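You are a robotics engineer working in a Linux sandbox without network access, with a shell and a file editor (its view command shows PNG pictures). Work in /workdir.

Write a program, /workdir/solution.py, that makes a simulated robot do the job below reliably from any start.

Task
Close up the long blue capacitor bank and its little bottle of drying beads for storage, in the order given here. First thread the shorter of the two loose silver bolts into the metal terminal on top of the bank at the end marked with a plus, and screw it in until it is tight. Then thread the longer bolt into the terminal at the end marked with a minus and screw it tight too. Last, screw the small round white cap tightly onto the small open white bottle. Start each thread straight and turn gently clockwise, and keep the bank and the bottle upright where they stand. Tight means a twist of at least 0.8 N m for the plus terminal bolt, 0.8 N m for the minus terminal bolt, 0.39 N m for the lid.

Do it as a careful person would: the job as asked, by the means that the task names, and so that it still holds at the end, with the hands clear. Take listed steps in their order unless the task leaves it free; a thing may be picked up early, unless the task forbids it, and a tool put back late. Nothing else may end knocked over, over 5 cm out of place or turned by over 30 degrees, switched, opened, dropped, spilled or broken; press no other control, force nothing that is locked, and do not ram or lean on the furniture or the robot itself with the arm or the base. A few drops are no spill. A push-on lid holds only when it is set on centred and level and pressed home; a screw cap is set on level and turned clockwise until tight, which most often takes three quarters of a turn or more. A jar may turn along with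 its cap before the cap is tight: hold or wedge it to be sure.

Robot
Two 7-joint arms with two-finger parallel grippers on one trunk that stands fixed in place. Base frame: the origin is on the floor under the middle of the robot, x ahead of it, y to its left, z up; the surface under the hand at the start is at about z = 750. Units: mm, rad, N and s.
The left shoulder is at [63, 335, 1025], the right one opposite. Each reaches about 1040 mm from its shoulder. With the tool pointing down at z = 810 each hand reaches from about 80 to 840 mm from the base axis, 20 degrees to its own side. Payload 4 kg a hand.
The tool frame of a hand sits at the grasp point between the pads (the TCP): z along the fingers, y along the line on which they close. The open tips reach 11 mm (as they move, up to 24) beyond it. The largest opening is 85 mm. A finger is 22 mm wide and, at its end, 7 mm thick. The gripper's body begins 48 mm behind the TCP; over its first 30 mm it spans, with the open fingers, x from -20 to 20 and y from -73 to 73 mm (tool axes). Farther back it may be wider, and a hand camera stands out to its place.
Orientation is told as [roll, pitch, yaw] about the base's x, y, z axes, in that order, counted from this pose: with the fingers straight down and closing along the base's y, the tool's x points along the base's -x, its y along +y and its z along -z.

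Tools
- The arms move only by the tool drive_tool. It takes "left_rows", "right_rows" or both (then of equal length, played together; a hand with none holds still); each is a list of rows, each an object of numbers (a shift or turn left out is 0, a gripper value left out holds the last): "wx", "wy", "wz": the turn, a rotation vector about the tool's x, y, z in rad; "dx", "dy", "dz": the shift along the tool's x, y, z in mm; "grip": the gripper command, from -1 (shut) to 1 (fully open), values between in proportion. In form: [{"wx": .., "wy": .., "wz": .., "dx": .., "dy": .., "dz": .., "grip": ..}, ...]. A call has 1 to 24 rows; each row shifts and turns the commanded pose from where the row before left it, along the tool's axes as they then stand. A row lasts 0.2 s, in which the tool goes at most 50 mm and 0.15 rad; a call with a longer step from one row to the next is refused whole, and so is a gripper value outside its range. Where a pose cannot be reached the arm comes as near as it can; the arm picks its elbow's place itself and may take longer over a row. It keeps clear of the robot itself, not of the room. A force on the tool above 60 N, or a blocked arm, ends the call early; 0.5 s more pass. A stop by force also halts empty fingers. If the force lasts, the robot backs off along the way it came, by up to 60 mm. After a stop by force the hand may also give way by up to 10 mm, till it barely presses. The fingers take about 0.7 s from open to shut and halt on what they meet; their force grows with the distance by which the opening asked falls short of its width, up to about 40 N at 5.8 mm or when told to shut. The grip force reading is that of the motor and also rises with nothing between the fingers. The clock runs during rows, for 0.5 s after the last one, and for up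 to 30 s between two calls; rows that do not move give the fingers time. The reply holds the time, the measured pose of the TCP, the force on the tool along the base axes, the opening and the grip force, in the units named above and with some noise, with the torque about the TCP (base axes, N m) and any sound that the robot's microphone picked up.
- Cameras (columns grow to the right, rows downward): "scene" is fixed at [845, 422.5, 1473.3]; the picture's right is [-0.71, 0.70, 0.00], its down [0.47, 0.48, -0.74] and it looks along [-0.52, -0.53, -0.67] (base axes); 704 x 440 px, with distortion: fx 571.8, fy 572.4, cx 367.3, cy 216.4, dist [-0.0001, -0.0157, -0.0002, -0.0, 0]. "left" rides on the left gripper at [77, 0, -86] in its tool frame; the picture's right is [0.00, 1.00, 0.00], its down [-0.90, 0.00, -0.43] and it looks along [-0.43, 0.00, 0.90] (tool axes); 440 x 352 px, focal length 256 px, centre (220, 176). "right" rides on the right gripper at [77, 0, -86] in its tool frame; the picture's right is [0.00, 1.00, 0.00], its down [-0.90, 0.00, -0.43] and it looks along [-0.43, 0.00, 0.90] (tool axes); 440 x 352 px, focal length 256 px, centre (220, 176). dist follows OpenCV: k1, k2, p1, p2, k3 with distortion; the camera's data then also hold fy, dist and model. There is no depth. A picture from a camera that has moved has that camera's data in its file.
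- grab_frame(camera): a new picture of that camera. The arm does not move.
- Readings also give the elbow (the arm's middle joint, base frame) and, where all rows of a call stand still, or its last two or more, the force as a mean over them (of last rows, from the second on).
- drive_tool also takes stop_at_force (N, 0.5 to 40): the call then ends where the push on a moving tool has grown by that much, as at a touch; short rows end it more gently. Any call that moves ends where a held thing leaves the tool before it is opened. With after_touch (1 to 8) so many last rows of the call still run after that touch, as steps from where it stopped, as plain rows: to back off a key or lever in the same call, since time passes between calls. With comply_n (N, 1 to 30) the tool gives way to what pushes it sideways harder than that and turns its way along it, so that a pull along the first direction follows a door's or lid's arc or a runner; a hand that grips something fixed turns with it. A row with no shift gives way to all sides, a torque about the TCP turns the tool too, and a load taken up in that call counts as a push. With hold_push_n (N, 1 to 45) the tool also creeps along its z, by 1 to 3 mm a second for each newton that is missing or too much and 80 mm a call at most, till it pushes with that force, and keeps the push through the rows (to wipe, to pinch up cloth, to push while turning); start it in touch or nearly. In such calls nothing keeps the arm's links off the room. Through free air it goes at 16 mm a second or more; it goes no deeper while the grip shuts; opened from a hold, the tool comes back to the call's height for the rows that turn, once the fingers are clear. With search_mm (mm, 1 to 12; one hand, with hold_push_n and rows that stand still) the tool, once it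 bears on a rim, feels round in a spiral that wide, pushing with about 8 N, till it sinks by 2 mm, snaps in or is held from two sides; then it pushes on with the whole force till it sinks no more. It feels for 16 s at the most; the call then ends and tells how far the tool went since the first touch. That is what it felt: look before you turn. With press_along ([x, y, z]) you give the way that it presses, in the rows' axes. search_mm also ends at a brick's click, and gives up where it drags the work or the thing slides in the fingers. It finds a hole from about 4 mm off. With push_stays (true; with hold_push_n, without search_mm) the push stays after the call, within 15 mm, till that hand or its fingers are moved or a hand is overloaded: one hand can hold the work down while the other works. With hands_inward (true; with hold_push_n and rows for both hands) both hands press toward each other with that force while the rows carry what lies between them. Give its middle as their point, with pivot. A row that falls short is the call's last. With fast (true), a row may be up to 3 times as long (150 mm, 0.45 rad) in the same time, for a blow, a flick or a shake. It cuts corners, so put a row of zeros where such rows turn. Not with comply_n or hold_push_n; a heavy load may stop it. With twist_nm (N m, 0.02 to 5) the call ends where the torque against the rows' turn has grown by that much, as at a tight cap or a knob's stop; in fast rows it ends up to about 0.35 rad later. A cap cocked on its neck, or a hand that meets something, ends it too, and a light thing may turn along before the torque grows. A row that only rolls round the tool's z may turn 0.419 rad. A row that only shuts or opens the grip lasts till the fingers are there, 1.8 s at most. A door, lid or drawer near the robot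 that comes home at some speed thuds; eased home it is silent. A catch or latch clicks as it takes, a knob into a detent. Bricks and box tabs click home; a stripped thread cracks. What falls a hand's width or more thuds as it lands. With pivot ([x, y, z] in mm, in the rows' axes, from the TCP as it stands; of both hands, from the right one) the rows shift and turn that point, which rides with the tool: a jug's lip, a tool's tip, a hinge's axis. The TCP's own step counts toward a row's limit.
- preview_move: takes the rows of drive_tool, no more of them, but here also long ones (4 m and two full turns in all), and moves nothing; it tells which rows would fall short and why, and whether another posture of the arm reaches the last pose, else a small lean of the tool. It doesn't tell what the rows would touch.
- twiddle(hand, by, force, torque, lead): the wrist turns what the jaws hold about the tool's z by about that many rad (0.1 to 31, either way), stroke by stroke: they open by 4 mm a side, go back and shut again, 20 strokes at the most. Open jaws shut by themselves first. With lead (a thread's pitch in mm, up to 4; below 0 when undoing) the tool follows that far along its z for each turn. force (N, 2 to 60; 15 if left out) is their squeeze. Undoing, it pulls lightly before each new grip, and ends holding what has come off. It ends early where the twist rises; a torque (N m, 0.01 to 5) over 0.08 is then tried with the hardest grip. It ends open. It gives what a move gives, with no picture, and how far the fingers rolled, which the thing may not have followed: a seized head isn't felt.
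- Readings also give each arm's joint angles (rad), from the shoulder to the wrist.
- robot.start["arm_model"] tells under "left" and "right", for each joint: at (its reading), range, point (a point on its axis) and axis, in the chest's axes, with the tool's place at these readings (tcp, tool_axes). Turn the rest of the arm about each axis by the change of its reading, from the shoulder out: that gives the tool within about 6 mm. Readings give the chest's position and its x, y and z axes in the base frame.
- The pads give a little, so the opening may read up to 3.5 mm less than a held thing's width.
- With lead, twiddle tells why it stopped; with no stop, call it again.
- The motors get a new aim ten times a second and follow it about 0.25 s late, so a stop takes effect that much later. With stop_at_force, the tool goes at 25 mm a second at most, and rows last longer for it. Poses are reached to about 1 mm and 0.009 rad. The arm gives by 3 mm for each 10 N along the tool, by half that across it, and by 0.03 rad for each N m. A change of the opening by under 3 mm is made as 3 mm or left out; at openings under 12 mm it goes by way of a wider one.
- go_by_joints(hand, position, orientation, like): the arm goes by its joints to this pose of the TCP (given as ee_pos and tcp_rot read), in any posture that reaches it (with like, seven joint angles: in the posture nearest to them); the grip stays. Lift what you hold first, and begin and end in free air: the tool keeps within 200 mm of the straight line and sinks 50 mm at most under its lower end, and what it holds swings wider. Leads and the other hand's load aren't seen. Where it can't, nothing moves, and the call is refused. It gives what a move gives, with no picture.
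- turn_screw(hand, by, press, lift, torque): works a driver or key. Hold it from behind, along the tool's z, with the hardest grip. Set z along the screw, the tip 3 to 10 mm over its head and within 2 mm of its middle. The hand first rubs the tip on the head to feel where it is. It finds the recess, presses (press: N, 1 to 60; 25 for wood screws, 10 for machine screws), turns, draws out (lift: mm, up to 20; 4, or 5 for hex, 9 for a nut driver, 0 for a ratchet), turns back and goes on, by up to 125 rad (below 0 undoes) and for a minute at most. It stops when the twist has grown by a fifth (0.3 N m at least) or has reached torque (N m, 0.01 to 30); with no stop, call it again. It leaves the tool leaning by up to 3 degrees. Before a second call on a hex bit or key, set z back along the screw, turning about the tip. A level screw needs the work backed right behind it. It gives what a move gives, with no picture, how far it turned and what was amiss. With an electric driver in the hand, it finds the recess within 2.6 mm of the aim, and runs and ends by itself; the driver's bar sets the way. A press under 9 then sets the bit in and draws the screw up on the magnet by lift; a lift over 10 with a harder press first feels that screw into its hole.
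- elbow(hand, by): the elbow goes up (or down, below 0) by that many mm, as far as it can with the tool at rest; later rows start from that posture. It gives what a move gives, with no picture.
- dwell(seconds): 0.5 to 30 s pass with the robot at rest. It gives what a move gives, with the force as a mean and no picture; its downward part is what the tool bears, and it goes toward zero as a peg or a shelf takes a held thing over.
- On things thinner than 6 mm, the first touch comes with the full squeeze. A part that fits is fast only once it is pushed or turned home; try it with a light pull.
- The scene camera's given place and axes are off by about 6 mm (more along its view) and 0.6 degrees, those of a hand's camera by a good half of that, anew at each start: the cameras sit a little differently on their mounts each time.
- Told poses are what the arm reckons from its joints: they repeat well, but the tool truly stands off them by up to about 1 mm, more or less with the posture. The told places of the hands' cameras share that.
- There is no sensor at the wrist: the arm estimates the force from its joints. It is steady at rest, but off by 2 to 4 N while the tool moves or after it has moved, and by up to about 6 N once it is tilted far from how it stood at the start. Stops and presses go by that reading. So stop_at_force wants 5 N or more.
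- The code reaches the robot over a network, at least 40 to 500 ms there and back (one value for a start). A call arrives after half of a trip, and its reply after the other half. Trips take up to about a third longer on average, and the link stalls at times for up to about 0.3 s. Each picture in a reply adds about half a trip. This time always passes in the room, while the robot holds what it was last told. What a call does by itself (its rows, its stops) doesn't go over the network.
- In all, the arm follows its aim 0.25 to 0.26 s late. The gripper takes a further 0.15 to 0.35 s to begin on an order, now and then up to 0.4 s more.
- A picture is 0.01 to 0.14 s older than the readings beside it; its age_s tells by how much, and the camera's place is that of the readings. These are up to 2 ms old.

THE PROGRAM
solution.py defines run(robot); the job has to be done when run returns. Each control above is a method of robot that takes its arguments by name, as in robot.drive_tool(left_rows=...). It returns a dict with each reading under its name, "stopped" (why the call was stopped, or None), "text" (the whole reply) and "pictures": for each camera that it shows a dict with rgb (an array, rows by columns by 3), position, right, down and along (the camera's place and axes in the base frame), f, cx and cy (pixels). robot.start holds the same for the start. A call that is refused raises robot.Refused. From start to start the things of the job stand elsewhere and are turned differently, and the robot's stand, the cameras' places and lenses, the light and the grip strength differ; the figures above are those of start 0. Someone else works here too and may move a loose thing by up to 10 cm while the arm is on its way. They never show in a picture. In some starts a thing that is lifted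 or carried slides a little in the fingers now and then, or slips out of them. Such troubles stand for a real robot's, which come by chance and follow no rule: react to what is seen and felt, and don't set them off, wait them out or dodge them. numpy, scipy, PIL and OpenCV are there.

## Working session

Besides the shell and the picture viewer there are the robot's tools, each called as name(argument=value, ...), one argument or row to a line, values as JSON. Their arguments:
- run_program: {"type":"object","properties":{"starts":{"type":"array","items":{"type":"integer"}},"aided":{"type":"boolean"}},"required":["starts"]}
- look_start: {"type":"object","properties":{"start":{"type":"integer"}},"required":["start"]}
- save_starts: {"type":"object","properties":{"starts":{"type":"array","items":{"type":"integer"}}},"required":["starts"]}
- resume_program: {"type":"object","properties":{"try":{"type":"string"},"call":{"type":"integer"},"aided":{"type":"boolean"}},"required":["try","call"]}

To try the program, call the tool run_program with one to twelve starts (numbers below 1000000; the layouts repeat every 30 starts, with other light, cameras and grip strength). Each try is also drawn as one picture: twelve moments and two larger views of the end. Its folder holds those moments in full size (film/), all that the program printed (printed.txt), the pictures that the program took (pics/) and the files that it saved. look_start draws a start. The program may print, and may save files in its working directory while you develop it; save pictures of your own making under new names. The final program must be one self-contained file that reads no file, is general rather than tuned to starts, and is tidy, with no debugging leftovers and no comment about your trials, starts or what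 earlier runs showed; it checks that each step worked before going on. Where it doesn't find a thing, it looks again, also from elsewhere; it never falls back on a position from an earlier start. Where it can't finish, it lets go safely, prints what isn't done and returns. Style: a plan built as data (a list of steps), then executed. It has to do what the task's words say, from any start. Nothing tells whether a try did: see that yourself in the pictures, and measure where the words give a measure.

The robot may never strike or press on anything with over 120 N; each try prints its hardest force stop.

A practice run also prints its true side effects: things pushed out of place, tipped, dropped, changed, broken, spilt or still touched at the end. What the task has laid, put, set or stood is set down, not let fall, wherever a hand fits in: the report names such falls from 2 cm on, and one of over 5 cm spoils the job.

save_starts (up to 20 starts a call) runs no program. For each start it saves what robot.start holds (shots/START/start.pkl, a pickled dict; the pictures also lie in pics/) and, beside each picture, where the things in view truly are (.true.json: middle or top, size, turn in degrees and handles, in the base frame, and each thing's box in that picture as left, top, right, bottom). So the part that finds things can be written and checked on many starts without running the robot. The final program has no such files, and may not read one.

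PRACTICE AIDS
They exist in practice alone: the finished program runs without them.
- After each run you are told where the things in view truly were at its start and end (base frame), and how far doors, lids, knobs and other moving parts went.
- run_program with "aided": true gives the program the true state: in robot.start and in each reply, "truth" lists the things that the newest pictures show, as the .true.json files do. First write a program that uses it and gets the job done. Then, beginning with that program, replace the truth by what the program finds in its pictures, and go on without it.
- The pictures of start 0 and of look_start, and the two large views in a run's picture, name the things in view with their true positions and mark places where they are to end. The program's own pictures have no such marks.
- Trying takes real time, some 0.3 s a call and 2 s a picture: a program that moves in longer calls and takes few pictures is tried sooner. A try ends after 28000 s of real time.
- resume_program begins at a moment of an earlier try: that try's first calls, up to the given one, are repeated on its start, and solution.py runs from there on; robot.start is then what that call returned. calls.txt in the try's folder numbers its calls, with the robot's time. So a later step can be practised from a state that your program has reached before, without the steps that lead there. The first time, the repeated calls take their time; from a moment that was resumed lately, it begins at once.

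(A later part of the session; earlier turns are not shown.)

run_program(
  starts=[265,269,253,261,268,247,264,266],
  aided=true,
)

```text
start 265: the program ran to its end; ended at 744 s after 385 calls; force stops 0; side effects: none; picture: runs/051_start265/film.png
truly, at the start (base frame, mm): supercapacitor bank middle [477.0, -152.0, 821.0], turned -91.0 degrees; silica gel bottle middle [309.0, 406.0, 782.0], turned -63.0 degrees; minus terminal bolt middle [330.0, -20.0, 784.0], turned 90.0 degrees; plus terminal bolt middle [330.0, -180.0, 776.0], turned 90.0 degrees; minus terminal nut middle [330.0, -20.0, 765.0], turned to 90.0 degrees (shut 0.0, open 12470.0); plus terminal nut middle [330.0, -180.0, 765.0], turned to 90.0 degrees (shut 0.0, open 7862.0); minus terminal washer middle [330.0, -20.0, 758.0], slid to -0.2 (shut 0.0, open 43.0); plus terminal washer middle [330.0, -180.0, 758.0], slid to -0.2 (shut 0.0, open 27.0); lid middle [320.0, 120.0, 756.0], turned 90.0 degrees
truly, at the end (base frame, mm): supercapacitor bank middle [477.0, -152.0, 821.0], turned -93.0 degrees; silica gel bottle middle [309.0, 406.0, 782.0], turned -63.0 degrees; black box lid middle [576.0, -584.0, 813.0], turned 105.0 degrees; pen pot middle [545.0, 570.0, 799.0], turned 90.0 degrees; black storage box middle [576.0, -584.0, 789.0], turned 105.0 degrees; disc case lid middle [578.0, -590.0, 760.0], turned to -0.0 degrees (shut 0.0, open 175.0); clear disc case middle [578.0, -590.0, 754.0], turned 105.0 degrees; blank disc middle [663.0, -721.0, 811.0], turned -150.0 degrees; shrink-wrapped pack of blank discs middle [664.0, -721.0, 782.0], turned 90.0 degrees; disc spindle middle [664.0, -721.0, 804.0], turned 90.0 degrees; yellow duster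 middle [702.0, 537.0, 751.0], its own corners [[805.0, 437.0, 751.0], [804.0, 634.0, 751.0], [606.0, 634.0, 751.0], [607.0, 437.0, 752.0]], 100% lying open; steel parts dish middle [600.0, 345.0, 771.0], turned 90.0 degrees; red test probe middle [722.0, -453.0, 758.0], turned 89.0 degrees; black test probe middle [678.0, -393.0, 756.0], turned 57.0 degrees; black probe lead middle [722.0, -443.0, 754.0]; power adapter middle [814.0, -622.0, 791.0], turned 65.0 degrees
truly, parts that move: minus terminal nut turns from 0 (shut) to 12470 (open) degrees: 90 at the start, 90 to 90 on the way, 90 at the end; plus terminal nut turns from 0 (shut) to 7862 (open) degrees: 90 at the start, 90 to 90 on the way, 90 at the end; minus terminal washer slides from 0 (shut) to 43 (open) mm: -0.2 at the start, -0.2 to -0.2 on the way, -0.2 at the end; plus terminal washer slides from 0 (shut) to 27 (open) mm: -0.2 at the start, -0.2 to 0 on the way, -0.1 at the end; disc case lid turns from 0 (shut) to 175 (open) degrees: -0 at the start, -0 to -0 on the way, -0 at the end; power strip switch turns from -11 (shut) to 11 (open) degrees: -11 at the start, -11 to -11 on the way, -11 at the end; multimeter range dial turns from 0 (shut) to 180 (open) degrees: 54 at the start, 54 to 54 on the way, 54 at the end; multimeter hold button slides from 0 (shut) to 2 (open) mm: -0 at the start, -0 to -0 on the way, -0 at the end

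start 269: the program ran to its end; ended at 666 s after 383 calls; force stops 0; side effects: none; picture: runs/051_start269/film.png
truly, at the start (base frame, mm): supercapacitor bank middle [503.0, -189.0, 821.0], turned -77.0 degrees; silica gel bottle middle [306.0, 142.0, 782.0], turned 15.0 degrees; plus terminal bolt middle [380.0, -230.0, 776.0], turned 90.0 degrees; plus terminal nut middle [380.0, -230.0, 765.0], turned to 90.0 degrees (shut 0.0, open 7862.0); lid middle [370.0, 70.0, 756.0], turned 90.0 degrees; plus terminal washer middle [380.0, -230.0, 758.0], slid to -0.2 (shut 0.0, open 27.0); minus terminal bolt middle [380.0, -70.0, 784.0], turned 90.0 degrees; insulating tape middle [620.0, 100.0, 759.0], turned 90.0 degrees; minus terminal nut middle [380.0, -70.0, 765.0], turned to 90.0 degrees (shut 0.0, open 12470.0); minus terminal washer middle [380.0, -70.0, 758.0], slid to -0.2 (shut 0.0, open 43.0); steel parts dish middle [650.0, 295.0, 771.0], turned 90.0 degrees; nine-volt battery middle [718.0, 115.0, 774.0], turned 75.0 degrees; round battery middle [715.0, 191.0, 757.0], turned 78.0 degrees; nine-volt battery middle [730.0, 65.0, 774.0], turned 100.0 degrees; multimeter range dial middle [806.0, -287.0, 784.0], turned to 54.0 degrees (shut 0.0, open 180.0); multimeter middle [790.0, -285.0, 766.0], turned 83.0 degrees
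truly, at the end (base frame, mm): supercapacitor bank middle [502.0, -189.0, 821.0], turned -79.0 degrees; silica gel bottle middle [306.0, 142.0, 782.0], turned 15.0 degrees; black box lid middle [626.0, -634.0, 813.0], turned 105.0 degrees; pen pot middle [595.0, 520.0, 799.0], turned 90.0 degrees; black storage box middle [626.0, -634.0, 789.0], turned 105.0 degrees; disc case lid middle [628.0, -640.0, 760.0], turned to -0.0 degrees (shut 0.0, open 175.0); clear disc case middle [628.0, -640.0, 754.0], turned 105.0 degrees; blank disc middle [714.0, -770.0, 811.0], turned -150.0 degrees; shrink-wrapped pack of blank discs middle [714.0, -770.0, 782.0], turned 90.0 degrees; black test probe middle [728.0, -443.0, 756.0], turned 57.0 degrees; disc spindle middle [714.0, -770.0, 804.0], turned 90.0 degrees; yellow duster middle [752.0, 487.0, 751.0], its own corners [[855.0, 387.0, 751.0], [854.0, 584.0, 751.0], [656.0, 584.0, 751.0], [657.0, 387.0, 752.0]], 100% lying open; red test probe middle [773.0, -502.0, 758.0], turned 89.0 degrees; black probe lead middle [772.0, -493.0, 754.0]; red probe-end clip lever middle [775.0, -433.0, 764.0], turned to 3.4 degrees (shut 0.0, open 38.0)
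truly, parts that move: plus terminal nut turns from 0 (shut) to 7862 (open) degrees: 90 at the start, 69.8 to 90 on the way, 69.8 at the end; plus terminal washer slides from 0 (shut) to 27 (open) mm: -0.2 at the start, -0.2 to 0 on the way, -0.1 at the end; minus terminal nut turns from 0 (shut) to 12470 (open) degrees: 90 at the start, 90 to 90 on the way, 90 at the end; minus terminal washer slides from 0 (shut) to 43 (open) mm: -0.2 at the start, -0.2 to -0.2 on the way, -0.2 at the end; multimeter range dial turns from 0 (shut) to 180 (open) degrees: 54 at the start, 54 to 54 on the way, 54 at the end; black probe-end clip lever turns from 0 (shut) to 38 (open) degrees: 3.1 at the start, 3.1 to 3.1 on the way, 3.1 at the end; disc case lid turns from 0 (shut) to 175 (open) degrees: -0 at the start, -0 to -0 on the way, -0 at the end; minus spring washer slides from 0 (shut) to 44 (open) mm: 0.3 at the start, 0.3 to 0.3 on the way, 0.3 at the end

start 253: the program crashed; ended at 155 s after 73 calls; force stops 0; side effects: plus bolt tipped; picture: runs/051_start253/film.png
truly, at the start (base frame, mm): supercapacitor bank middle [501.0, -180.0, 821.0], turned -1.0 degrees; silica gel bottle middle [306.0, 13.0, 782.0], turned -57.0 degrees; plus terminal bolt middle [380.0, -280.0, 776.0], turned 90.0 degrees; plus terminal washer middle [380.0, -280.0, 758.0], slid to -0.2 (shut 0.0, open 27.0); lid middle [370.0, 20.0, 756.0], turned 90.0 degrees; minus terminal bolt middle [380.0, -120.0, 784.0], turned 90.0 degrees; insulating tape middle [620.0, 50.0, 759.0], turned 90.0 degrees; minus terminal nut middle [380.0, -120.0, 765.0], turned to 90.0 degrees (shut 0.0, open 12470.0); minus terminal washer middle [380.0, -120.0, 758.0], slid to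 -0.2 (shut 0.0, open 43.0); steel parts dish middle [650.0, 245.0, 771.0], turned 90.0 degrees; nine-volt battery middle [718.0, 65.0, 774.0], turned 75.0 degrees
truly, at the end (base frame, mm): supercapacitor bank middle [501.0, -180.0, 821.0], turned -1.0 degrees; silica gel bottle middle [306.0, 13.0, 782.0], turned -57.0 degrees; minus terminal bolt middle [380.0, -120.0, 784.0], turned 90.0 degrees; plus terminal bolt middle [453.0, -242.0, 762.0], turned 100.0 degrees; plus terminal nut middle [464.0, -244.0, 763.0], turned to 90.0 degrees (shut 0.0, open 7862.0); plus terminal washer middle [470.0, -245.0, 764.0], slid to -0.0 (shut 0.0, open 27.0); minus terminal nut middle [380.0, -120.0, 765.0], turned to 90.0 degrees (shut 0.0, open 12470.0); minus terminal washer middle [380.0, -120.0, 758.0], slid to -0.2 (shut 0.0, open 43.0); pen pot middle [595.0, 470.0, 799.0], turned 90.0 degrees; lid middle [370.0, 20.0, 756.0], turned 90.0 degrees; yellow duster middle [752.0, 437.0, 751.0], its own corners [[855.0, 337.0, 751.0], [854.0, 534.0, 751.0], [656.0, 534.0, 751.0], [657.0, 337.0, 752.0]], 100% lying open; insulating tape middle [620.0, 50.0, 759.0], turned 90.0 degrees
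truly, parts that move: plus terminal washer slides from 0 (shut) to 27 (open) mm: -0.2 at the start, -0.2 to -0 on the way, -0 at the end; minus terminal nut turns from 0 (shut) to 12470 (open) degrees: 90 at the start, 90 to 90 on the way, 90 at the end; minus terminal washer slides from 0 (shut) to 43 (open) mm: -0.2 at the start, -0.2 to -0.2 on the way, -0.2 at the end; disc case lid turns from 0 (shut) to 175 (open) degrees: -0 at the start, -0 to -0 on the way, -0 at the end; red probe-end clip lever turns from 0 (shut) to 38 (open) degrees: 3.4 at the start, 3.4 to 3.4 on the way, 3.4 at the end; black probe-end clip lever turns from 0 (shut) to 38 (open) degrees: 3.1 at the start, 3.1 to 3.1 on the way, 3.1 at the end; multimeter hold button slides from 0 (shut) to 2 (open) mm: -0 at the start, -0 to -0 on the way, -0 at the end; multimeter range dial turns from 0 (shut) to 180 (open) degrees: 54 at the start, 54 to 54 on the way, 54 at the end
Traceback (most recent call last):
  File "solution.py", line 1673, in run
    for f in (job.pick_bolt,job.start_bolt,job.run_down,job.tighten_bolt): f('short bolt','plus')
                                                                           ~^^^^^^^^^^^^^^^^^^^^^
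  File "solution.py", line 1248, in start_bolt
    self.travel(arm, hole + (arm.hanging + 12) * UP - 35 * heading(angle) - FINGERTIP * axes[:, 2], axes, within=1.5)
    ~~~~~~~~~~~^^^^^^^^^^^^^^^^^^^^^^^^^^^^^^^^^^^^^^^^^^^^^^^^^^^^^^^^^^^^^^^^^^^^^^^^^^^^^^^^^^^^^^^^^^^^^^^^^^^^^^
  File "solution.py", line 907, in travel
    arm.move(position, axes, **options)
    ~~~~~~~~^^^^^^^^^^^^^^^^^^^^^^^^^^^
  File "solution.py", line 667, in move
    raise Setback(f"the {self.name} hand was {self.link.readings['stopped']}")
<run_path>.Setback: the right hand was stopped in row 14 (right hand): the held thing left the tool; the commanded pose is now the measured one

start 261: the program ran to its end; ended at 672 s after 390 calls; force stops 0; side effects: none; picture: runs/051_start261/film.png
truly, at the start (base frame, mm): supercapacitor bank middle [555.0, -84.0, 821.0], turned 112.0 degrees; silica gel bottle middle [379.0, 286.0, 782.0], turned -144.0 degrees; plus terminal bolt middle [380.0, -130.0, 776.0], turned 90.0 degrees; lid middle [370.0, 170.0, 756.0], turned 90.0 degrees; minus terminal bolt middle [380.0, 30.0, 784.0], turned 90.0 degrees; plus terminal nut middle [380.0, -130.0, 765.0], turned to 90.0 degrees (shut 0.0, open 7862.0); plus terminal washer middle [380.0, -130.0, 758.0], slid to -0.2 (shut 0.0, open 27.0); insulating tape middle [620.0, 200.0, 759.0], turned 90.0 degrees; steel parts dish middle [650.0, 395.0, 771.0], turned 90.0 degrees; minus terminal nut middle [380.0, 30.0, 765.0], turned to 90.0 degrees (shut 0.0, open 12470.0); minus terminal washer middle [380.0, 30.0, 758.0], slid to -0.2 (shut 0.0, open 43.0); round battery middle [715.0, 290.0, 757.0], turned 78.0 degrees; nine-volt battery middle [718.0, 215.0, 774.0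], turned 75.0 degrees
truly, at the end (base frame, mm): supercapacitor bank middle [555.0, -85.0, 821.0], turned 111.0 degrees; silica gel bottle middle [379.0, 286.0, 782.0], turned -144.0 degrees; black box lid middle [626.0, -534.0, 813.0], turned 105.0 degrees; pen pot middle [595.0, 620.0, 799.0], turned 90.0 degrees; black storage box middle [626.0, -534.0, 789.0], turned 105.0 degrees; disc case lid middle [628.0, -540.0, 760.0], turned to -0.0 degrees (shut 0.0, open 175.0); clear disc case middle [628.0, -540.0, 754.0], turned 105.0 degrees; steel parts dish middle [650.0, 395.0, 771.0], turned 90.0 degrees; plus terminal bolt middle [610.0, -233.0, 911.0], turned 168.0 degrees; plus terminal nut middle [610.0, -233.0, 900.0], turned to 90.0 degrees (shut 0.0, open 7862.0); plus spring washer middle [610.0, -233.0, 896.0], slid to 0.3 (shut 0.0, open 28.0); plus terminal washer middle [610.0, -233.0, 894.0], slid to -0.1 (shut 0.0, open 27.0); yellow duster middle [752.0, 587.0, 751.0], its own corners [[855.0, 487.0, 751.0], [854.0, 684.0, 751.0], [656.0, 684.0, 751.0], [657.0, 487.0, 752.0]], 100% lying open
truly, parts that move: plus terminal nut turns from 0 (shut) to 7862 (open) degrees: 90 at the start, 90 to 90 on the way, 90 at the end; plus terminal washer slides from 0 (shut) to 27 (open) mm: -0.2 at the start, -0.2 to -0 on the way, -0.1 at the end; minus terminal nut turns from 0 (shut) to 12470 (open) degrees: 90 at the start, 90 to 90 on the way, 90 at the end; minus terminal washer slides from 0 (shut) to 43 (open) mm: -0.2 at the start, -0.2 to -0.2 on the way, -0.2 at the end; disc case lid turns from 0 (shut) to 175 (open) degrees: -0 at the start, -0 to -0 on the way, -0 at the end; red probe-end clip lever turns from 0 (shut) to 38 (open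) degrees: 3.4 at the start, 3.4 to 3.4 on the way, 3.4 at the end; multimeter hold button slides from 0 (shut) to 2 (open) mm: -0 at the start, -0 to -0 on the way, -0 at the end; multimeter range dial turns from 0 (shut) to 180 (open) degrees: 54 at the start, 54 to 54 on the way, 54 at the end

start 268: the program ran to its end; ended at 683 s after 373 calls; force stops 0; side effects: none; picture: runs/051_start268/film.png
truly, at the start (base frame, mm): supercapacitor bank middle [581.0, -121.0, 821.0], turned 106.0 degrees; silica gel bottle middle [348.0, 330.0, 782.0], turned 153.0 degrees; plus terminal bolt middle [380.0, -180.0, 776.0], turned 90.0 degrees; plus terminal nut middle [380.0, -180.0, 765.0], turned to 90.0 degrees (shut 0.0, open 7862.0); plus terminal washer middle [380.0, -180.0, 758.0], slid to -0.2 (shut 0.0, open 27.0); minus terminal bolt middle [380.0, -20.0, 784.0], turned 90.0 degrees; lid middle [370.0, 120.0, 756.0], turned 90.0 degrees; minus terminal nut middle [380.0, -20.0, 765.0], turned to 90.0 degrees (shut 0.0, open 12470.0); minus terminal washer middle [380.0, -20.0, 758.0], slid to -0.2 (shut 0.0, open 43.0); insulating tape middle [620.0, 150.0, 759.0], turned 90.0 degrees
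truly, at the end (base frame, mm): supercapacitor bank middle [582.0, -121.0, 821.0], turned 106.0 degrees; silica gel bottle middle [348.0, 330.0, 782.0], turned 153.0 degrees; black box lid middle [626.0, -584.0, 813.0], turned 105.0 degrees; pen pot middle [595.0, 570.0, 799.0], turned 90.0 degrees; black storage box middle [626.0, -584.0, 789.0], turned 105.0 degrees; disc case lid middle [628.0, -590.0, 760.0], turned to -0.0 degrees (shut 0.0, open 175.0); clear disc case middle [628.0, -590.0, 754.0], turned 105.0 degrees; plus terminal bolt middle [625.0, -274.0, 911.0], turned 173.0 degrees; plus terminal nut middle [625.0, -274.0, 900.0], turned to 90.0 degrees (shut 0.0, open 7862.0); plus spring washer middle [625.0, -274.0, 896.0], slid to 0.3 (shut 0.0, open 28.0); plus terminal washer middle [625.0, -274.0, 894.0], slid to -0.1 (shut 0.0, open 27.0); steel parts dish middle [650.0, 345.0, 771.0], turned 90.0 degrees; yellow duster middle [752.0, 537.0, 751.0], its own corners [[855.0, 437.0, 751.0], [854.0, 634.0, 751.0], [655.0, 634.0, 751.0], [657.0, 437.0, 752.0]], 100% lying open; black test probe middle [728.0, -393.0, 756.0], turned 57.0 degrees; red test probe middle [773.0, -452.0, 758.0], turned 89.0 degrees; black probe lead middle [772.0, -443.0, 754.0]
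truly, parts that move: plus terminal nut turns from 0 (shut) to 7862 (open) degrees: 90 at the start, 90 to 90 on the way, 90 at the end; plus terminal washer slides from 0 (shut) to 27 (open) mm: -0.2 at the start, -0.2 to -0 on the way, -0.1 at the end; minus terminal nut turns from 0 (shut) to 12470 (open) degrees: 90 at the start, 90 to 90 on the way, 90 at the end; minus terminal washer slides from 0 (shut) to 43 (open) mm: -0.2 at the start, -0.2 to -0.2 on the way, -0.2 at the end; disc case lid turns from 0 (shut) to 175 (open) degrees: -0 at the start, -0 to -0 on the way, -0 at the end; multimeter range dial turns from 0 (shut) to 180 (open) degrees: 54 at the start, 54 to 54 on the way, 54 at the end; minus spring washer slides from 0 (shut) to 44 (open) mm: 0.3 at the start, 0.3 to 0.3 on the way, 0.3 at the end; plus spring washer slides from 0 (shut) to 28 (open) mm: 0.3 at the start, 0.3 to 0.3 on the way, 0.3 at the end

start 247: the program ran to its end; ended at 672 s after 382 calls; force stops 0; side effects: none; picture: runs/051_start247/film.png
truly, at the start (base frame, mm): supercapacitor bank middle [513.0, -166.0, 821.0], turned -176.0 degrees; silica gel bottle middle [303.0, 324.0, 782.0], turned 156.0 degrees; lid middle [370.0, 70.0, 756.0], turned 90.0 degrees; minus terminal bolt middle [380.0, -70.0, 784.0], turned 90.0 degrees; insulating tape middle [620.0, 100.0, 759.0], turned 90.0 degrees; minus terminal nut middle [380.0, -70.0, 765.0], turned to 90.0 degrees (shut 0.0, open 12470.0); minus terminal washer middle [380.0, -70.0, 758.0], slid to -0.2 (shut 0.0, open 43.0); plus terminal bolt middle [380.0, -230.0, 776.0], turned 90.0 degrees; steel parts dish middle [650.0, 295.0, 771.0], turned 90.0 degrees; nine-volt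 battery middle [718.0, 115.0, 774.0], turned 75.0 degrees; round battery middle [715.0, 190.0, 757.0], turned 78.0 degrees; nine-volt battery middle [730.0, 65.0, 774.0], turned 100.0 degrees
truly, at the end (base frame, mm): supercapacitor bank middle [511.0, -164.0, 821.0], turned -177.0 degrees; silica gel bottle middle [303.0, 324.0, 782.0], turned 156.0 degrees; black box lid middle [626.0, -634.0, 813.0], turned 105.0 degrees; pen pot middle [595.0, 520.0, 799.0], turned 90.0 degrees; black storage box middle [626.0, -634.0, 789.0], turned 105.0 degrees; disc case lid middle [628.0, -640.0, 760.0], turned to -0.0 degrees (shut 0.0, open 175.0); clear disc case middle [628.0, -640.0, 754.0], turned 105.0 degrees; blank disc middle [713.0, -771.0, 811.0], turned -150.0 degrees; shrink-wrapped pack of blank discs middle [714.0, -771.0, 782.0], turned 90.0 degrees; black test probe middle [728.0, -443.0, 756.0], turned 57.0 degrees; disc spindle middle [714.0, -771.0, 804.0], turned 90.0 degrees; yellow duster middle [752.0, 487.0, 751.0], its own corners [[855.0, 387.0, 751.0], [854.0, 584.0, 751.0], [656.0, 584.0, 751.0], [657.0, 387.0, 752.0]], 100% lying open; red test probe middle [772.0, -503.0, 758.0], turned 89.0 degrees; black probe lead middle [772.0, -493.0, 754.0]; red probe-end clip lever middle [774.0, -433.0, 764.0], turned to 3.4 degrees (shut 0.0, open 38.0); steel parts dish middle [650.0, 295.0, 771.0], turned 90.0 degrees
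truly, parts that move: minus terminal nut turns from 0 (shut) to 12470 (open) degrees: 90 at the start, 90 to 90 on the way, 90 at the end; minus terminal washer slides from 0 (shut) to 43 (open) mm: -0.2 at the start, -0.2 to -0.2 on the way, -0.2 at the end; disc case lid turns from 0 (shut) to 175 (open) degrees: -0 at the start, -0 to -0 on the way, -0 at the end; multimeter range dial turns from 0 (shut) to 180 (open) degrees: 54 at the start, 54 to 54 on the way, 54 at the end; plus terminal nut turns from 0 (shut) to 7862 (open) degrees: 90 at the start, 90 to 90 on the way, 90 at the end; plus terminal washer slides from 0 (shut) to 27 (open) mm: -0.2 at the start, -0.2 to -0 on the way, -0.1 at the end; minus spring washer slides from 0 (shut) to 44 (open) mm: 0.3 at the start, 0.3 to 0.3 on the way, 0.3 at the end; plus spring washer slides from 0 (shut) to 28 (open) mm: 0.3 at the start, 0.3 to 0.3 on the way, 0.3 at the end

start 264: the program ran to its end; ended at 706 s after 379 calls; force stops 0; side effects: none; picture: runs/051_start264/film.png
truly, at the start (base frame, mm): supercapacitor bank middle [632.0, -206.0, 821.0], turned 71.0 degrees; silica gel bottle middle [495.0, 333.0, 782.0], turned 98.0 degrees; lid middle [420.0, 70.0, 756.0], turned 90.0 degrees; minus terminal bolt middle [430.0, -70.0, 784.0], turned 90.0 degrees; plus terminal bolt middle [430.0, -230.0, 776.0], turned 90.0 degrees; minus terminal nut middle [430.0, -70.0, 765.0], turned to 90.0 degrees (shut 0.0, open 12470.0); minus terminal washer middle [430.0, -70.0, 758.0], slid to -0.2 (shut 0.0, open 43.0); plus terminal nut middle [430.0, -230.0, 765.0], turned to 90.0 degrees (shut 0.0, open 7862.0); plus terminal washer middle [430.0, -230.0, 758.0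], slid to -0.2 (shut 0.0, open 27.0)
truly, at the end (base frame, mm): supercapacitor bank middle [632.0, -205.0, 821.0], turned 70.0 degrees; silica gel bottle middle [495.0, 333.0, 782.0], turned 98.0 degrees; plus terminal bolt middle [578.0, -354.0, 911.0], turned 179.0 degrees; plus terminal nut middle [578.0, -354.0, 900.0], turned to 90.0 degrees (shut 0.0, open 7862.0); plus spring washer middle [578.0, -354.0, 896.0], slid to 0.3 (shut 0.0, open 28.0); plus terminal washer middle [578.0, -354.0, 894.0], slid to -0.1 (shut 0.0, open 27.0); black box lid middle [676.0, -634.0, 813.0], turned 105.0 degrees; black storage box middle [676.0, -634.0, 789.0], turned 105.0 degrees; disc case lid middle [678.0, -640.0, 760.0], turned to -0.0 degrees (shut 0.0, open 175.0); clear disc case middle [678.0, -640.0, 754.0], turned 105.0 degrees; blank disc middle [764.0, -770.0, 811.0], turned -150.0 degrees; blank disc middle [764.0, -770.0, 809.0], turned 170.0 degrees; blank disc middle [764.0, -770.0, 808.0], turned 130.0 degrees; blank disc middle [764.0, -770.0, 807.0], turned 90.0 degrees; shrink-wrapped pack of blank discs middle [764.0, -770.0, 782.0], turned 90.0 degrees; black test probe middle [778.0, -443.0, 756.0], turned 57.0 degrees
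truly, parts that move: minus terminal nut turns from 0 (shut) to 12470 (open) degrees: 90 at the start, 90 to 90 on the way, 90 at the end; minus terminal washer slides from 0 (shut) to 43 (open) mm: -0.2 at the start, -0.2 to -0.2 on the way, -0.2 at the end; plus terminal nut turns from 0 (shut) to 7862 (open) degrees: 90 at the start, 90 to 90 on the way, 90 at the end; plus terminal washer slides from 0 (shut) to 27 (open) mm: -0.2 at the start, -0.2 to -0 on the way, -0.1 at the end; disc case lid turns from 0 (shut) to 175 (open) degrees: -0 at the start, -0 to -0 on the way, -0 at the end; black probe-end clip lever turns from 0 (shut) to 38 (open) degrees: 3.1 at the start, 3.1 to 3.1 on the way, 3.1 at the end; multimeter range dial turns from 0 (shut) to 180 (open) degrees: 54 at the start, 54 to 54 on the way, 54 at the end; minus spring washer slides from 0 (shut) to 44 (open) mm: 0.3 at the start, 0.3 to 0.3 on the way, 0.3 at the end

start 266: the program ran to its end; ended at 656 s after 372 calls; force stops 0; side effects: none; picture: runs/051_start266/film.png
truly, at the start (base frame, mm): supercapacitor bank middle [512.0, -103.0, 821.0], turned 101.0 degrees; silica gel bottle middle [348.0, 341.0, 782.0], turned 140.0 degrees; minus terminal bolt middle [330.0, 30.0, 784.0], turned 90.0 degrees; plus terminal bolt middle [330.0, -130.0, 776.0], turned 90.0 degrees; plus terminal nut middle [330.0, -130.0, 765.0], turned to 90.0 degrees (shut 0.0, open 7862.0); plus terminal washer middle [330.0, -130.0, 758.0], slid to -0.2 (shut 0.0, open 27.0); minus terminal nut middle [330.0, 30.0, 765.0], turned to 90.0 degrees (shut 0.0, open 12470.0); insulating tape middle [570.0, 200.0, 759.0], turned 90.0 degrees; minus terminal washer middle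 [330.0, 30.0, 758.0], slid to -0.2 (shut 0.0, open 43.0); steel parts dish middle [600.0, 395.0, 771.0], turned 90.0 degrees; lid middle [320.0, 170.0, 756.0], turned 90.0 degrees; nine-volt battery middle [668.0, 215.0, 774.0], turned 75.0 degrees; round battery middle [665.0, 291.0, 757.0], turned 78.0 degrees; nine-volt battery middle [680.0, 165.0, 774.0], turned 100.0 degrees; round battery middle [700.0, 291.0, 757.0], turned 98.0 degrees; multimeter range dial middle [756.0, -187.0, 784.0], turned to 54.0 degrees (shut 0.0, open 180.0)
truly, at the end (base frame, mm): supercapacitor bank middle [513.0, -102.0, 821.0], turned 100.0 degrees; silica gel bottle middle [348.0, 341.0, 782.0], turned 140.0 degrees; black box lid middle [576.0, -534.0, 813.0], turned 105.0 degrees; pen pot middle [545.0, 620.0, 799.0], turned 90.0 degrees; black storage box middle [576.0, -534.0, 789.0], turned 105.0 degrees; disc case lid middle [578.0, -540.0, 760.0], turned to -0.0 degrees (shut 0.0, open 175.0); blank disc middle [664.0, -670.0, 811.0], turned -150.0 degrees; blank disc middle [664.0, -670.0, 809.0], turned 170.0 degrees; blank disc middle [664.0, -670.0, 807.0], turned 90.0 degrees; clear disc case middle [578.0, -540.0, 754.0], turned 105.0 degrees; shrink-wrapped pack of blank discs middle [664.0, -670.0, 782.0], turned 90.0 degrees; offcut of white wire middle [644.0, -718.0, 778.0]; disc spindle middle [664.0, -670.0, 804.0], turned 90.0 degrees; plus terminal bolt middle [539.0, -258.0, 911.0], turned 162.0 degrees; steel parts dish middle [600.0, 395.0, 771.0], turned 90.0 degrees; plus terminal nut middle [539.0, -258.0, 900.0], turned to 90.0 degrees (shut 0.0, open 7862.0)
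truly, parts that move: plus terminal nut turns from 0 (shut) to 7862 (open) degrees: 90 at the start, 90 to 90 on the way, 90 at the end; plus terminal washer slides from 0 (shut) to 27 (open) mm: -0.2 at the start, -0.2 to -0 on the way, -0.1 at the end; minus terminal nut turns from 0 (shut) to 12470 (open) degrees: 90 at the start, 90 to 90 on the way, 90 at the end; minus terminal washer slides from 0 (shut) to 43 (open) mm: -0.2 at the start, -0.2 to -0.2 on the way, -0.2 at the end; multimeter range dial turns from 0 (shut) to 180 (open) degrees: 54 at the start, 54 to 54 on the way, 54 at the end; disc case lid turns from 0 (shut) to 175 (open) degrees: -0 at the start, -0 to -0 on the way, -0 at the end; black probe-end clip lever turns from 0 (shut) to 38 (open) degrees: 3.1 at the start, 3.1 to 3.1 on the way, 3.1 at the end; red probe-end clip lever turns from 0 (shut) to 38 (open) degrees: 3.4 at the start, 3.4 to 3.4 on the way, 3.4 at the end
```

```bash
cd /workdir; ls runs | tail -20; grep PROBE runs/051_start*/log.txt | cut -c1-160 | head -80
```

```text
050_start245
050_start247
050_start253
050_start260
050_start261
050_start262
050_start263
050_start264
050_start265
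050_start266
050_start268
050_start269
051_start247
051_start253
051_start261
051_start264
051_start265
051_start266
051_start268
051_start269
runs/051_start247/log.txt:PROBE off 0.0 12.0 0.86 36.5 -176.0 []
runs/051_start247/log.txt:PROBE off 0.0 11.0 0.76 36.9 -177.0 []
runs/051_start247/log.txt:PROBE off 0.0 11.0 0.82 37.1 -177.0 []
runs/051_start247/log.txt:PROBE off 0.05 11.0 0.77 36.8 -177.0 []
runs/051_start247/log.txt:PROBE off -0.05 11.0 0.95 36.3 -177.0 []
runs/051_start247/log.txt:PROBE off 0.1 11.0 0.78 36.6 -177.0 []
runs/051_start247/log.txt:PROBE off -0.1 11.0 0.83 36.8 -177.0 []
runs/051_start247/log.txt:PROBE slow 0.02 11.0 0.0 37.1 -177.0 []
runs/051_start247/log.txt:PROBE slow 0.02 12.0 0.0 37.0 -177.0 []
runs/051_start247/log.txt:PROBE mid 0.06 12.0 0.0 37.1 -177.0 []
runs/051_start247/log.txt:PROBE mid 0.06 12.0 0.0 36.5 -177.0 []
runs/051_start247/log.txt:PROBE quick 0.14 12.0 0.0 36.4 -177.0 []
runs/051_start247/log.txt:PROBE quick 0.14 12.0 0.0 37.4 -177.0 []
runs/051_start247/log.txt:PROBE fast 0.24 12.0 0.0 37.3 -177.0 []
runs/051_start247/log.txt:PROBE fast 0.24 12.0 0.0 36.7 -177.0 []
runs/051_start261/log.txt:PROBE off 0.0 9.0 0.81 35.1 112.0 []
runs/051_start261/log.txt:PROBE off 0.0 12.0 0.88 34.8 112.0 []
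runs/051_start261/log.txt:PROBE off 0.0 12.0 0.84 34.9 112.0 []
runs/051_start261/log.txt:PROBE slow 0.02 12.0 0.0 35.1 112.0 []
runs/051_start261/log.txt:PROBE slow 0.02 12.0 0.0 34.4 112.0 []
runs/051_start261/log.txt:PROBE mid 0.06 12.0 0.0 35.5 112.0 []
runs/051_start261/log.txt:PROBE mid 0.06 12.0 0.0 34.9 112.0 []
runs/051_start261/log.txt:PROBE quick 0.14 12.0 0.0 35.1 112.0 []
runs/051_start261/log.txt:PROBE quick 0.14 11.0 0.0 35.2 111.0 []
runs/051_start261/log.txt:PROBE off 0.05 11.0 0.92 34.6 111.0 []
runs/051_start261/log.txt:PROBE off -0.05 11.0 1.04 34.9 111.0 []
runs/051_start261/log.txt:PROBE off 0.1 12.0 0.98 34.7 111.0 []
runs/051_start261/log.txt:PROBE off -0.1 12.0 0.94 35.3 111.0 []
runs/051_start261/log.txt:PROBE fast 0.24 12.0 0.0 35.0 111.0 []
runs/051_start261/log.txt:PROBE fast 0.24 12.0 0.0 34.8 111.0 []
runs/051_start264/log.txt:PROBE off 0.0 12.0 0.88 31.9 71.0 []
runs/051_start264/log.txt:PROBE off 0.0 13.0 1.12 32.0 71.0 []
runs/051_start264/log.txt:PROBE off 0.0 13.0 0.77 31.6 71.0 []
runs/051_start264/log.txt:PROBE slow 0.02 13.0 0.0 31.7 71.0 []
runs/051_start264/log.txt:PROBE slow 0.02 13.0 0.0 31.6 71.0 []
runs/051_start264/log.txt:PROBE mid 0.06 13.0 0.0 32.3 71.0 []
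runs/051_start264/log.txt:PROBE mid 0.06 13.0 0.0 32.0 71.0 []
runs/051_start264/log.txt:PROBE quick 0.14 13.0 0.0 31.5 71.0 []
runs/051_start264/log.txt:PROBE quick 0.14 13.0 0.0 31.8 71.0 []
runs/051_start264/log.txt:PROBE off 0.05 13.0 0.75 31.5 71.0 []
runs/051_start264/log.txt:PROBE off -0.05 13.0 0.76 32.0 71.0 []
runs/051_start264/log.txt:PROBE off 0.1 12.0 0.86 31.5 70.0 []
runs/051_start264/log.txt:PROBE off -0.1 13.0 0.86 31.7 71.0 []
runs/051_start264/log.txt:PROBE fast 0.24 12.0 0.0 31.6 70.0 []
runs/051_start264/log.txt:PROBE fast 0.24 12.0 0.0 32.0 70.0 []
runs/051_start265/log.txt:PROBE off 0.0 12.0 0.75 32.7 -91.0 []
runs/051_start265/log.txt:PROBE off 0.0 12.0 0.88 33.1 -91.0 []
runs/051_start265/log.txt:PROBE off 0.0 12.0 0.88 32.8 -91.0 []
runs/051_start265/log.txt:PROBE slow 0.02 12.0 0.0 33.2 -91.0 []
runs/051_start265/log.txt:PROBE slow 0.02 12.0 0.0 33.3 -92.0 []
runs/051_start265/log.txt:PROBE mid 0.06 12.0 0.0 33.0 -92.0 []
runs/051_start265/log.txt:PROBE mid 0.06 12.0 0.0 32.1 -92.0 []
runs/051_start265/log.txt:PROBE quick 0.14 12.0 0.0 32.7 -92.0 []
runs/051_start265/log.txt:PROBE quick 0.14 12.0 0.0 32.4 -92.0 []
runs/051_start265/log.txt:PROBE off 0.05 12.0 1.13 32.5 -92.0 []
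runs/051_start265/log.txt:PROBE off -0.05 12.0 0.95 33.0 -92.0 []
runs/051_start265/log.txt:PROBE off 0.1 12.0 0.66 33.1 -92.0 []
runs/051_start265/log.txt:PROBE off -0.1 12.0 1.04 32.7 -92.0 []
runs/051_start265/log.txt:PROBE fast 0.24 12.0 0.0 32.7 -93.0 []
runs/051_start265/log.txt:PROBE fast 0.24 12.0 0.0 33.0 -93.0 []
runs/051_start266/log.txt:PROBE off 0.0 12.0 0.96 31.8 101.0 []
runs/051_start266/log.txt:PROBE off 0.0 13.0 1.04 32.1 101.0 []
runs/051_start266/log.txt:PROBE off 0.0 13.0 0.9 32.0 101.0 []
runs/051_start266/log.txt:PROBE slow 0.02 13.0 0.0 32.0 101.0 []
runs/051_start266/log.txt:PROBE slow 0.02 13.0 0.0 31.9 101.0 []
runs/051_start266/log.txt:PROBE mid 0.06 13.0 0.0 31.5 101.0 []
runs/051_start266/log.txt:PROBE mid 0.06 13.0 0.0 31.7 101.0 []
runs/051_start266/log.txt:PROBE quick 0.14 14.0 0.0 32.0 101.0 []
runs/051_start266/log.txt:PROBE quick 0.14 13.0 0.0 32.5 100.0 []
runs/051_start266/log.txt:PROBE off 0.05 13.0 0.9 31.6 100.0 []
runs/051_start266/log.txt:PROBE off -0.05 13.0 0.94 31.9 100.0 []
runs/051_start266/log.txt:PROBE off 0.1 13.0 0.87 31.9 100.0 []
runs/051_start266/log.txt:PROBE off -0.1 13.0 0.91 31.3 100.0 []
runs/051_start266/log.txt:PROBE fast 0.24 14.0 0.0 32.1 100.0 []
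runs/051_start266/log.txt:PROBE fast 0.24 14.0 0.0 32.0 100.0 []
runs/051_start268/log.txt:PROBE off 0.0 11.0 0.87 31.7 106.0 []
runs/051_start268/log.txt:PROBE off 0.0 12.0 0.88 31.7 106.0 []
runs/051_start268/log.txt:PROBE off 0.0 12.0 0.88 31.6 106.0 []
runs/051_start268/log.txt:PROBE off 0.05 12.0 1.08 32.1 106.0 []
runs/051_start268/log.txt:PROBE off -0.05 12.0 0.98 31.5 106.0 []
```

```bash
cd /workdir/dev; wc p_*.py; cat e50.py; cat mk.sh
```

```text
  261  1478 12579 p_arm.py
  176  1336 10092 p_find.py
   51   355  2840 p_fit.py
   98   409  2993 p_head.py
  505  3026 27918 p_job.py
  148  1163  8894 p_plan.py
  133   720  6349 p_see.py
  210  1343 11674 p_table.py
 1582  9830 83339 total

def twist_probe(self, centres, hold):
    st_=self.stance[0]; holder,turner=st_.holder,st_.turner
    angles={arm:arm.angle for arm in centres}; idle={a:0.0 for a in centres}
    def back(offset=0.0):
        self.link.drive({arm:[grip_row(hold.opening),{},{}] for arm in centres})
        self.link.drive({arm:arm.rows_about(c,wrap(arm.angle-angles[arm])+(offset if arm is turner else 0))+[{}] for arm,c in centres.items()})
    def steps(n):
        R=[]
        for _ in range(n):
            self.link.drive({arm:arm.rows_about(c,0.04,step=0.021)+[{}]*3 for arm,c in centres.items()})
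            R.append([a.twist(centres[a])-idle[a] for a in (holder,turner)]+[holder.opening,turner.opening])
        return np.array(R)
    def yaw():
        y=yaws(self,turner); return y[0]-y[2]
    def take():
        for arm in centres: arm.take('washer',28)
    n=int(hold.swing/0.04); R=steps(n); idle={holder:R[:,0].mean(),turner:R[:,1].mean()}; y0=yaw()
    speed=[('slow',0.02),('slow',0.02),('mid',0.06),('mid',0.06),('quick',0.14),('quick',0.14)]
    phase=[('off',0.05),('off',-0.05),('off',0.1),('off',-0.1)]
    order=[('off',0.0)]*3+(speed+phase if int(self.places['plus'][0]*10)%2 else phase+speed)+[('fast',0.24)]*2
    for kind,x in order:
        back(x if kind=='off' else 0.0); take()
        if kind=='off':
            R=steps(n); say('   h',R[:,0],'t',R[:,1],'oh',R[:,2],'ot',R[:,3]); p=peak(R[:,:2].sum(1))
        else:
            self.link.drive({arm:arm.rows_about(c,hold.swing,step=x)+[{}] for arm,c in centres.items()},**({'fast':True} if kind=='fast' else {})); p=0.0
        say('PROBE',kind,x,float((y0-yaw()+180)%360-180),float(p),float(turner.read('grasp_force')),yaws(self,turner)[2],extra(self.link.readings))
    back()
    return 1.0
Job.twist_washer=twist_probe
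def run(robot):
    job=Job(robot); hook(job,robot)
    job.survey(); job.find_cap(); job.calibrate('left'); job.calibrate('right'); truth_places(job)
    for f in (job.pick_bolt,job.start_bolt,job.run_down,job.tighten_bolt): f('short bolt','plus')
#!/bin/bash
cd /workdir/dev; cat p_head.py p_see.py p_fit.py p_find.py p_arm.py p_plan.py p_table.py p_job.py d_truth.py "$@" > ../solution.py
```

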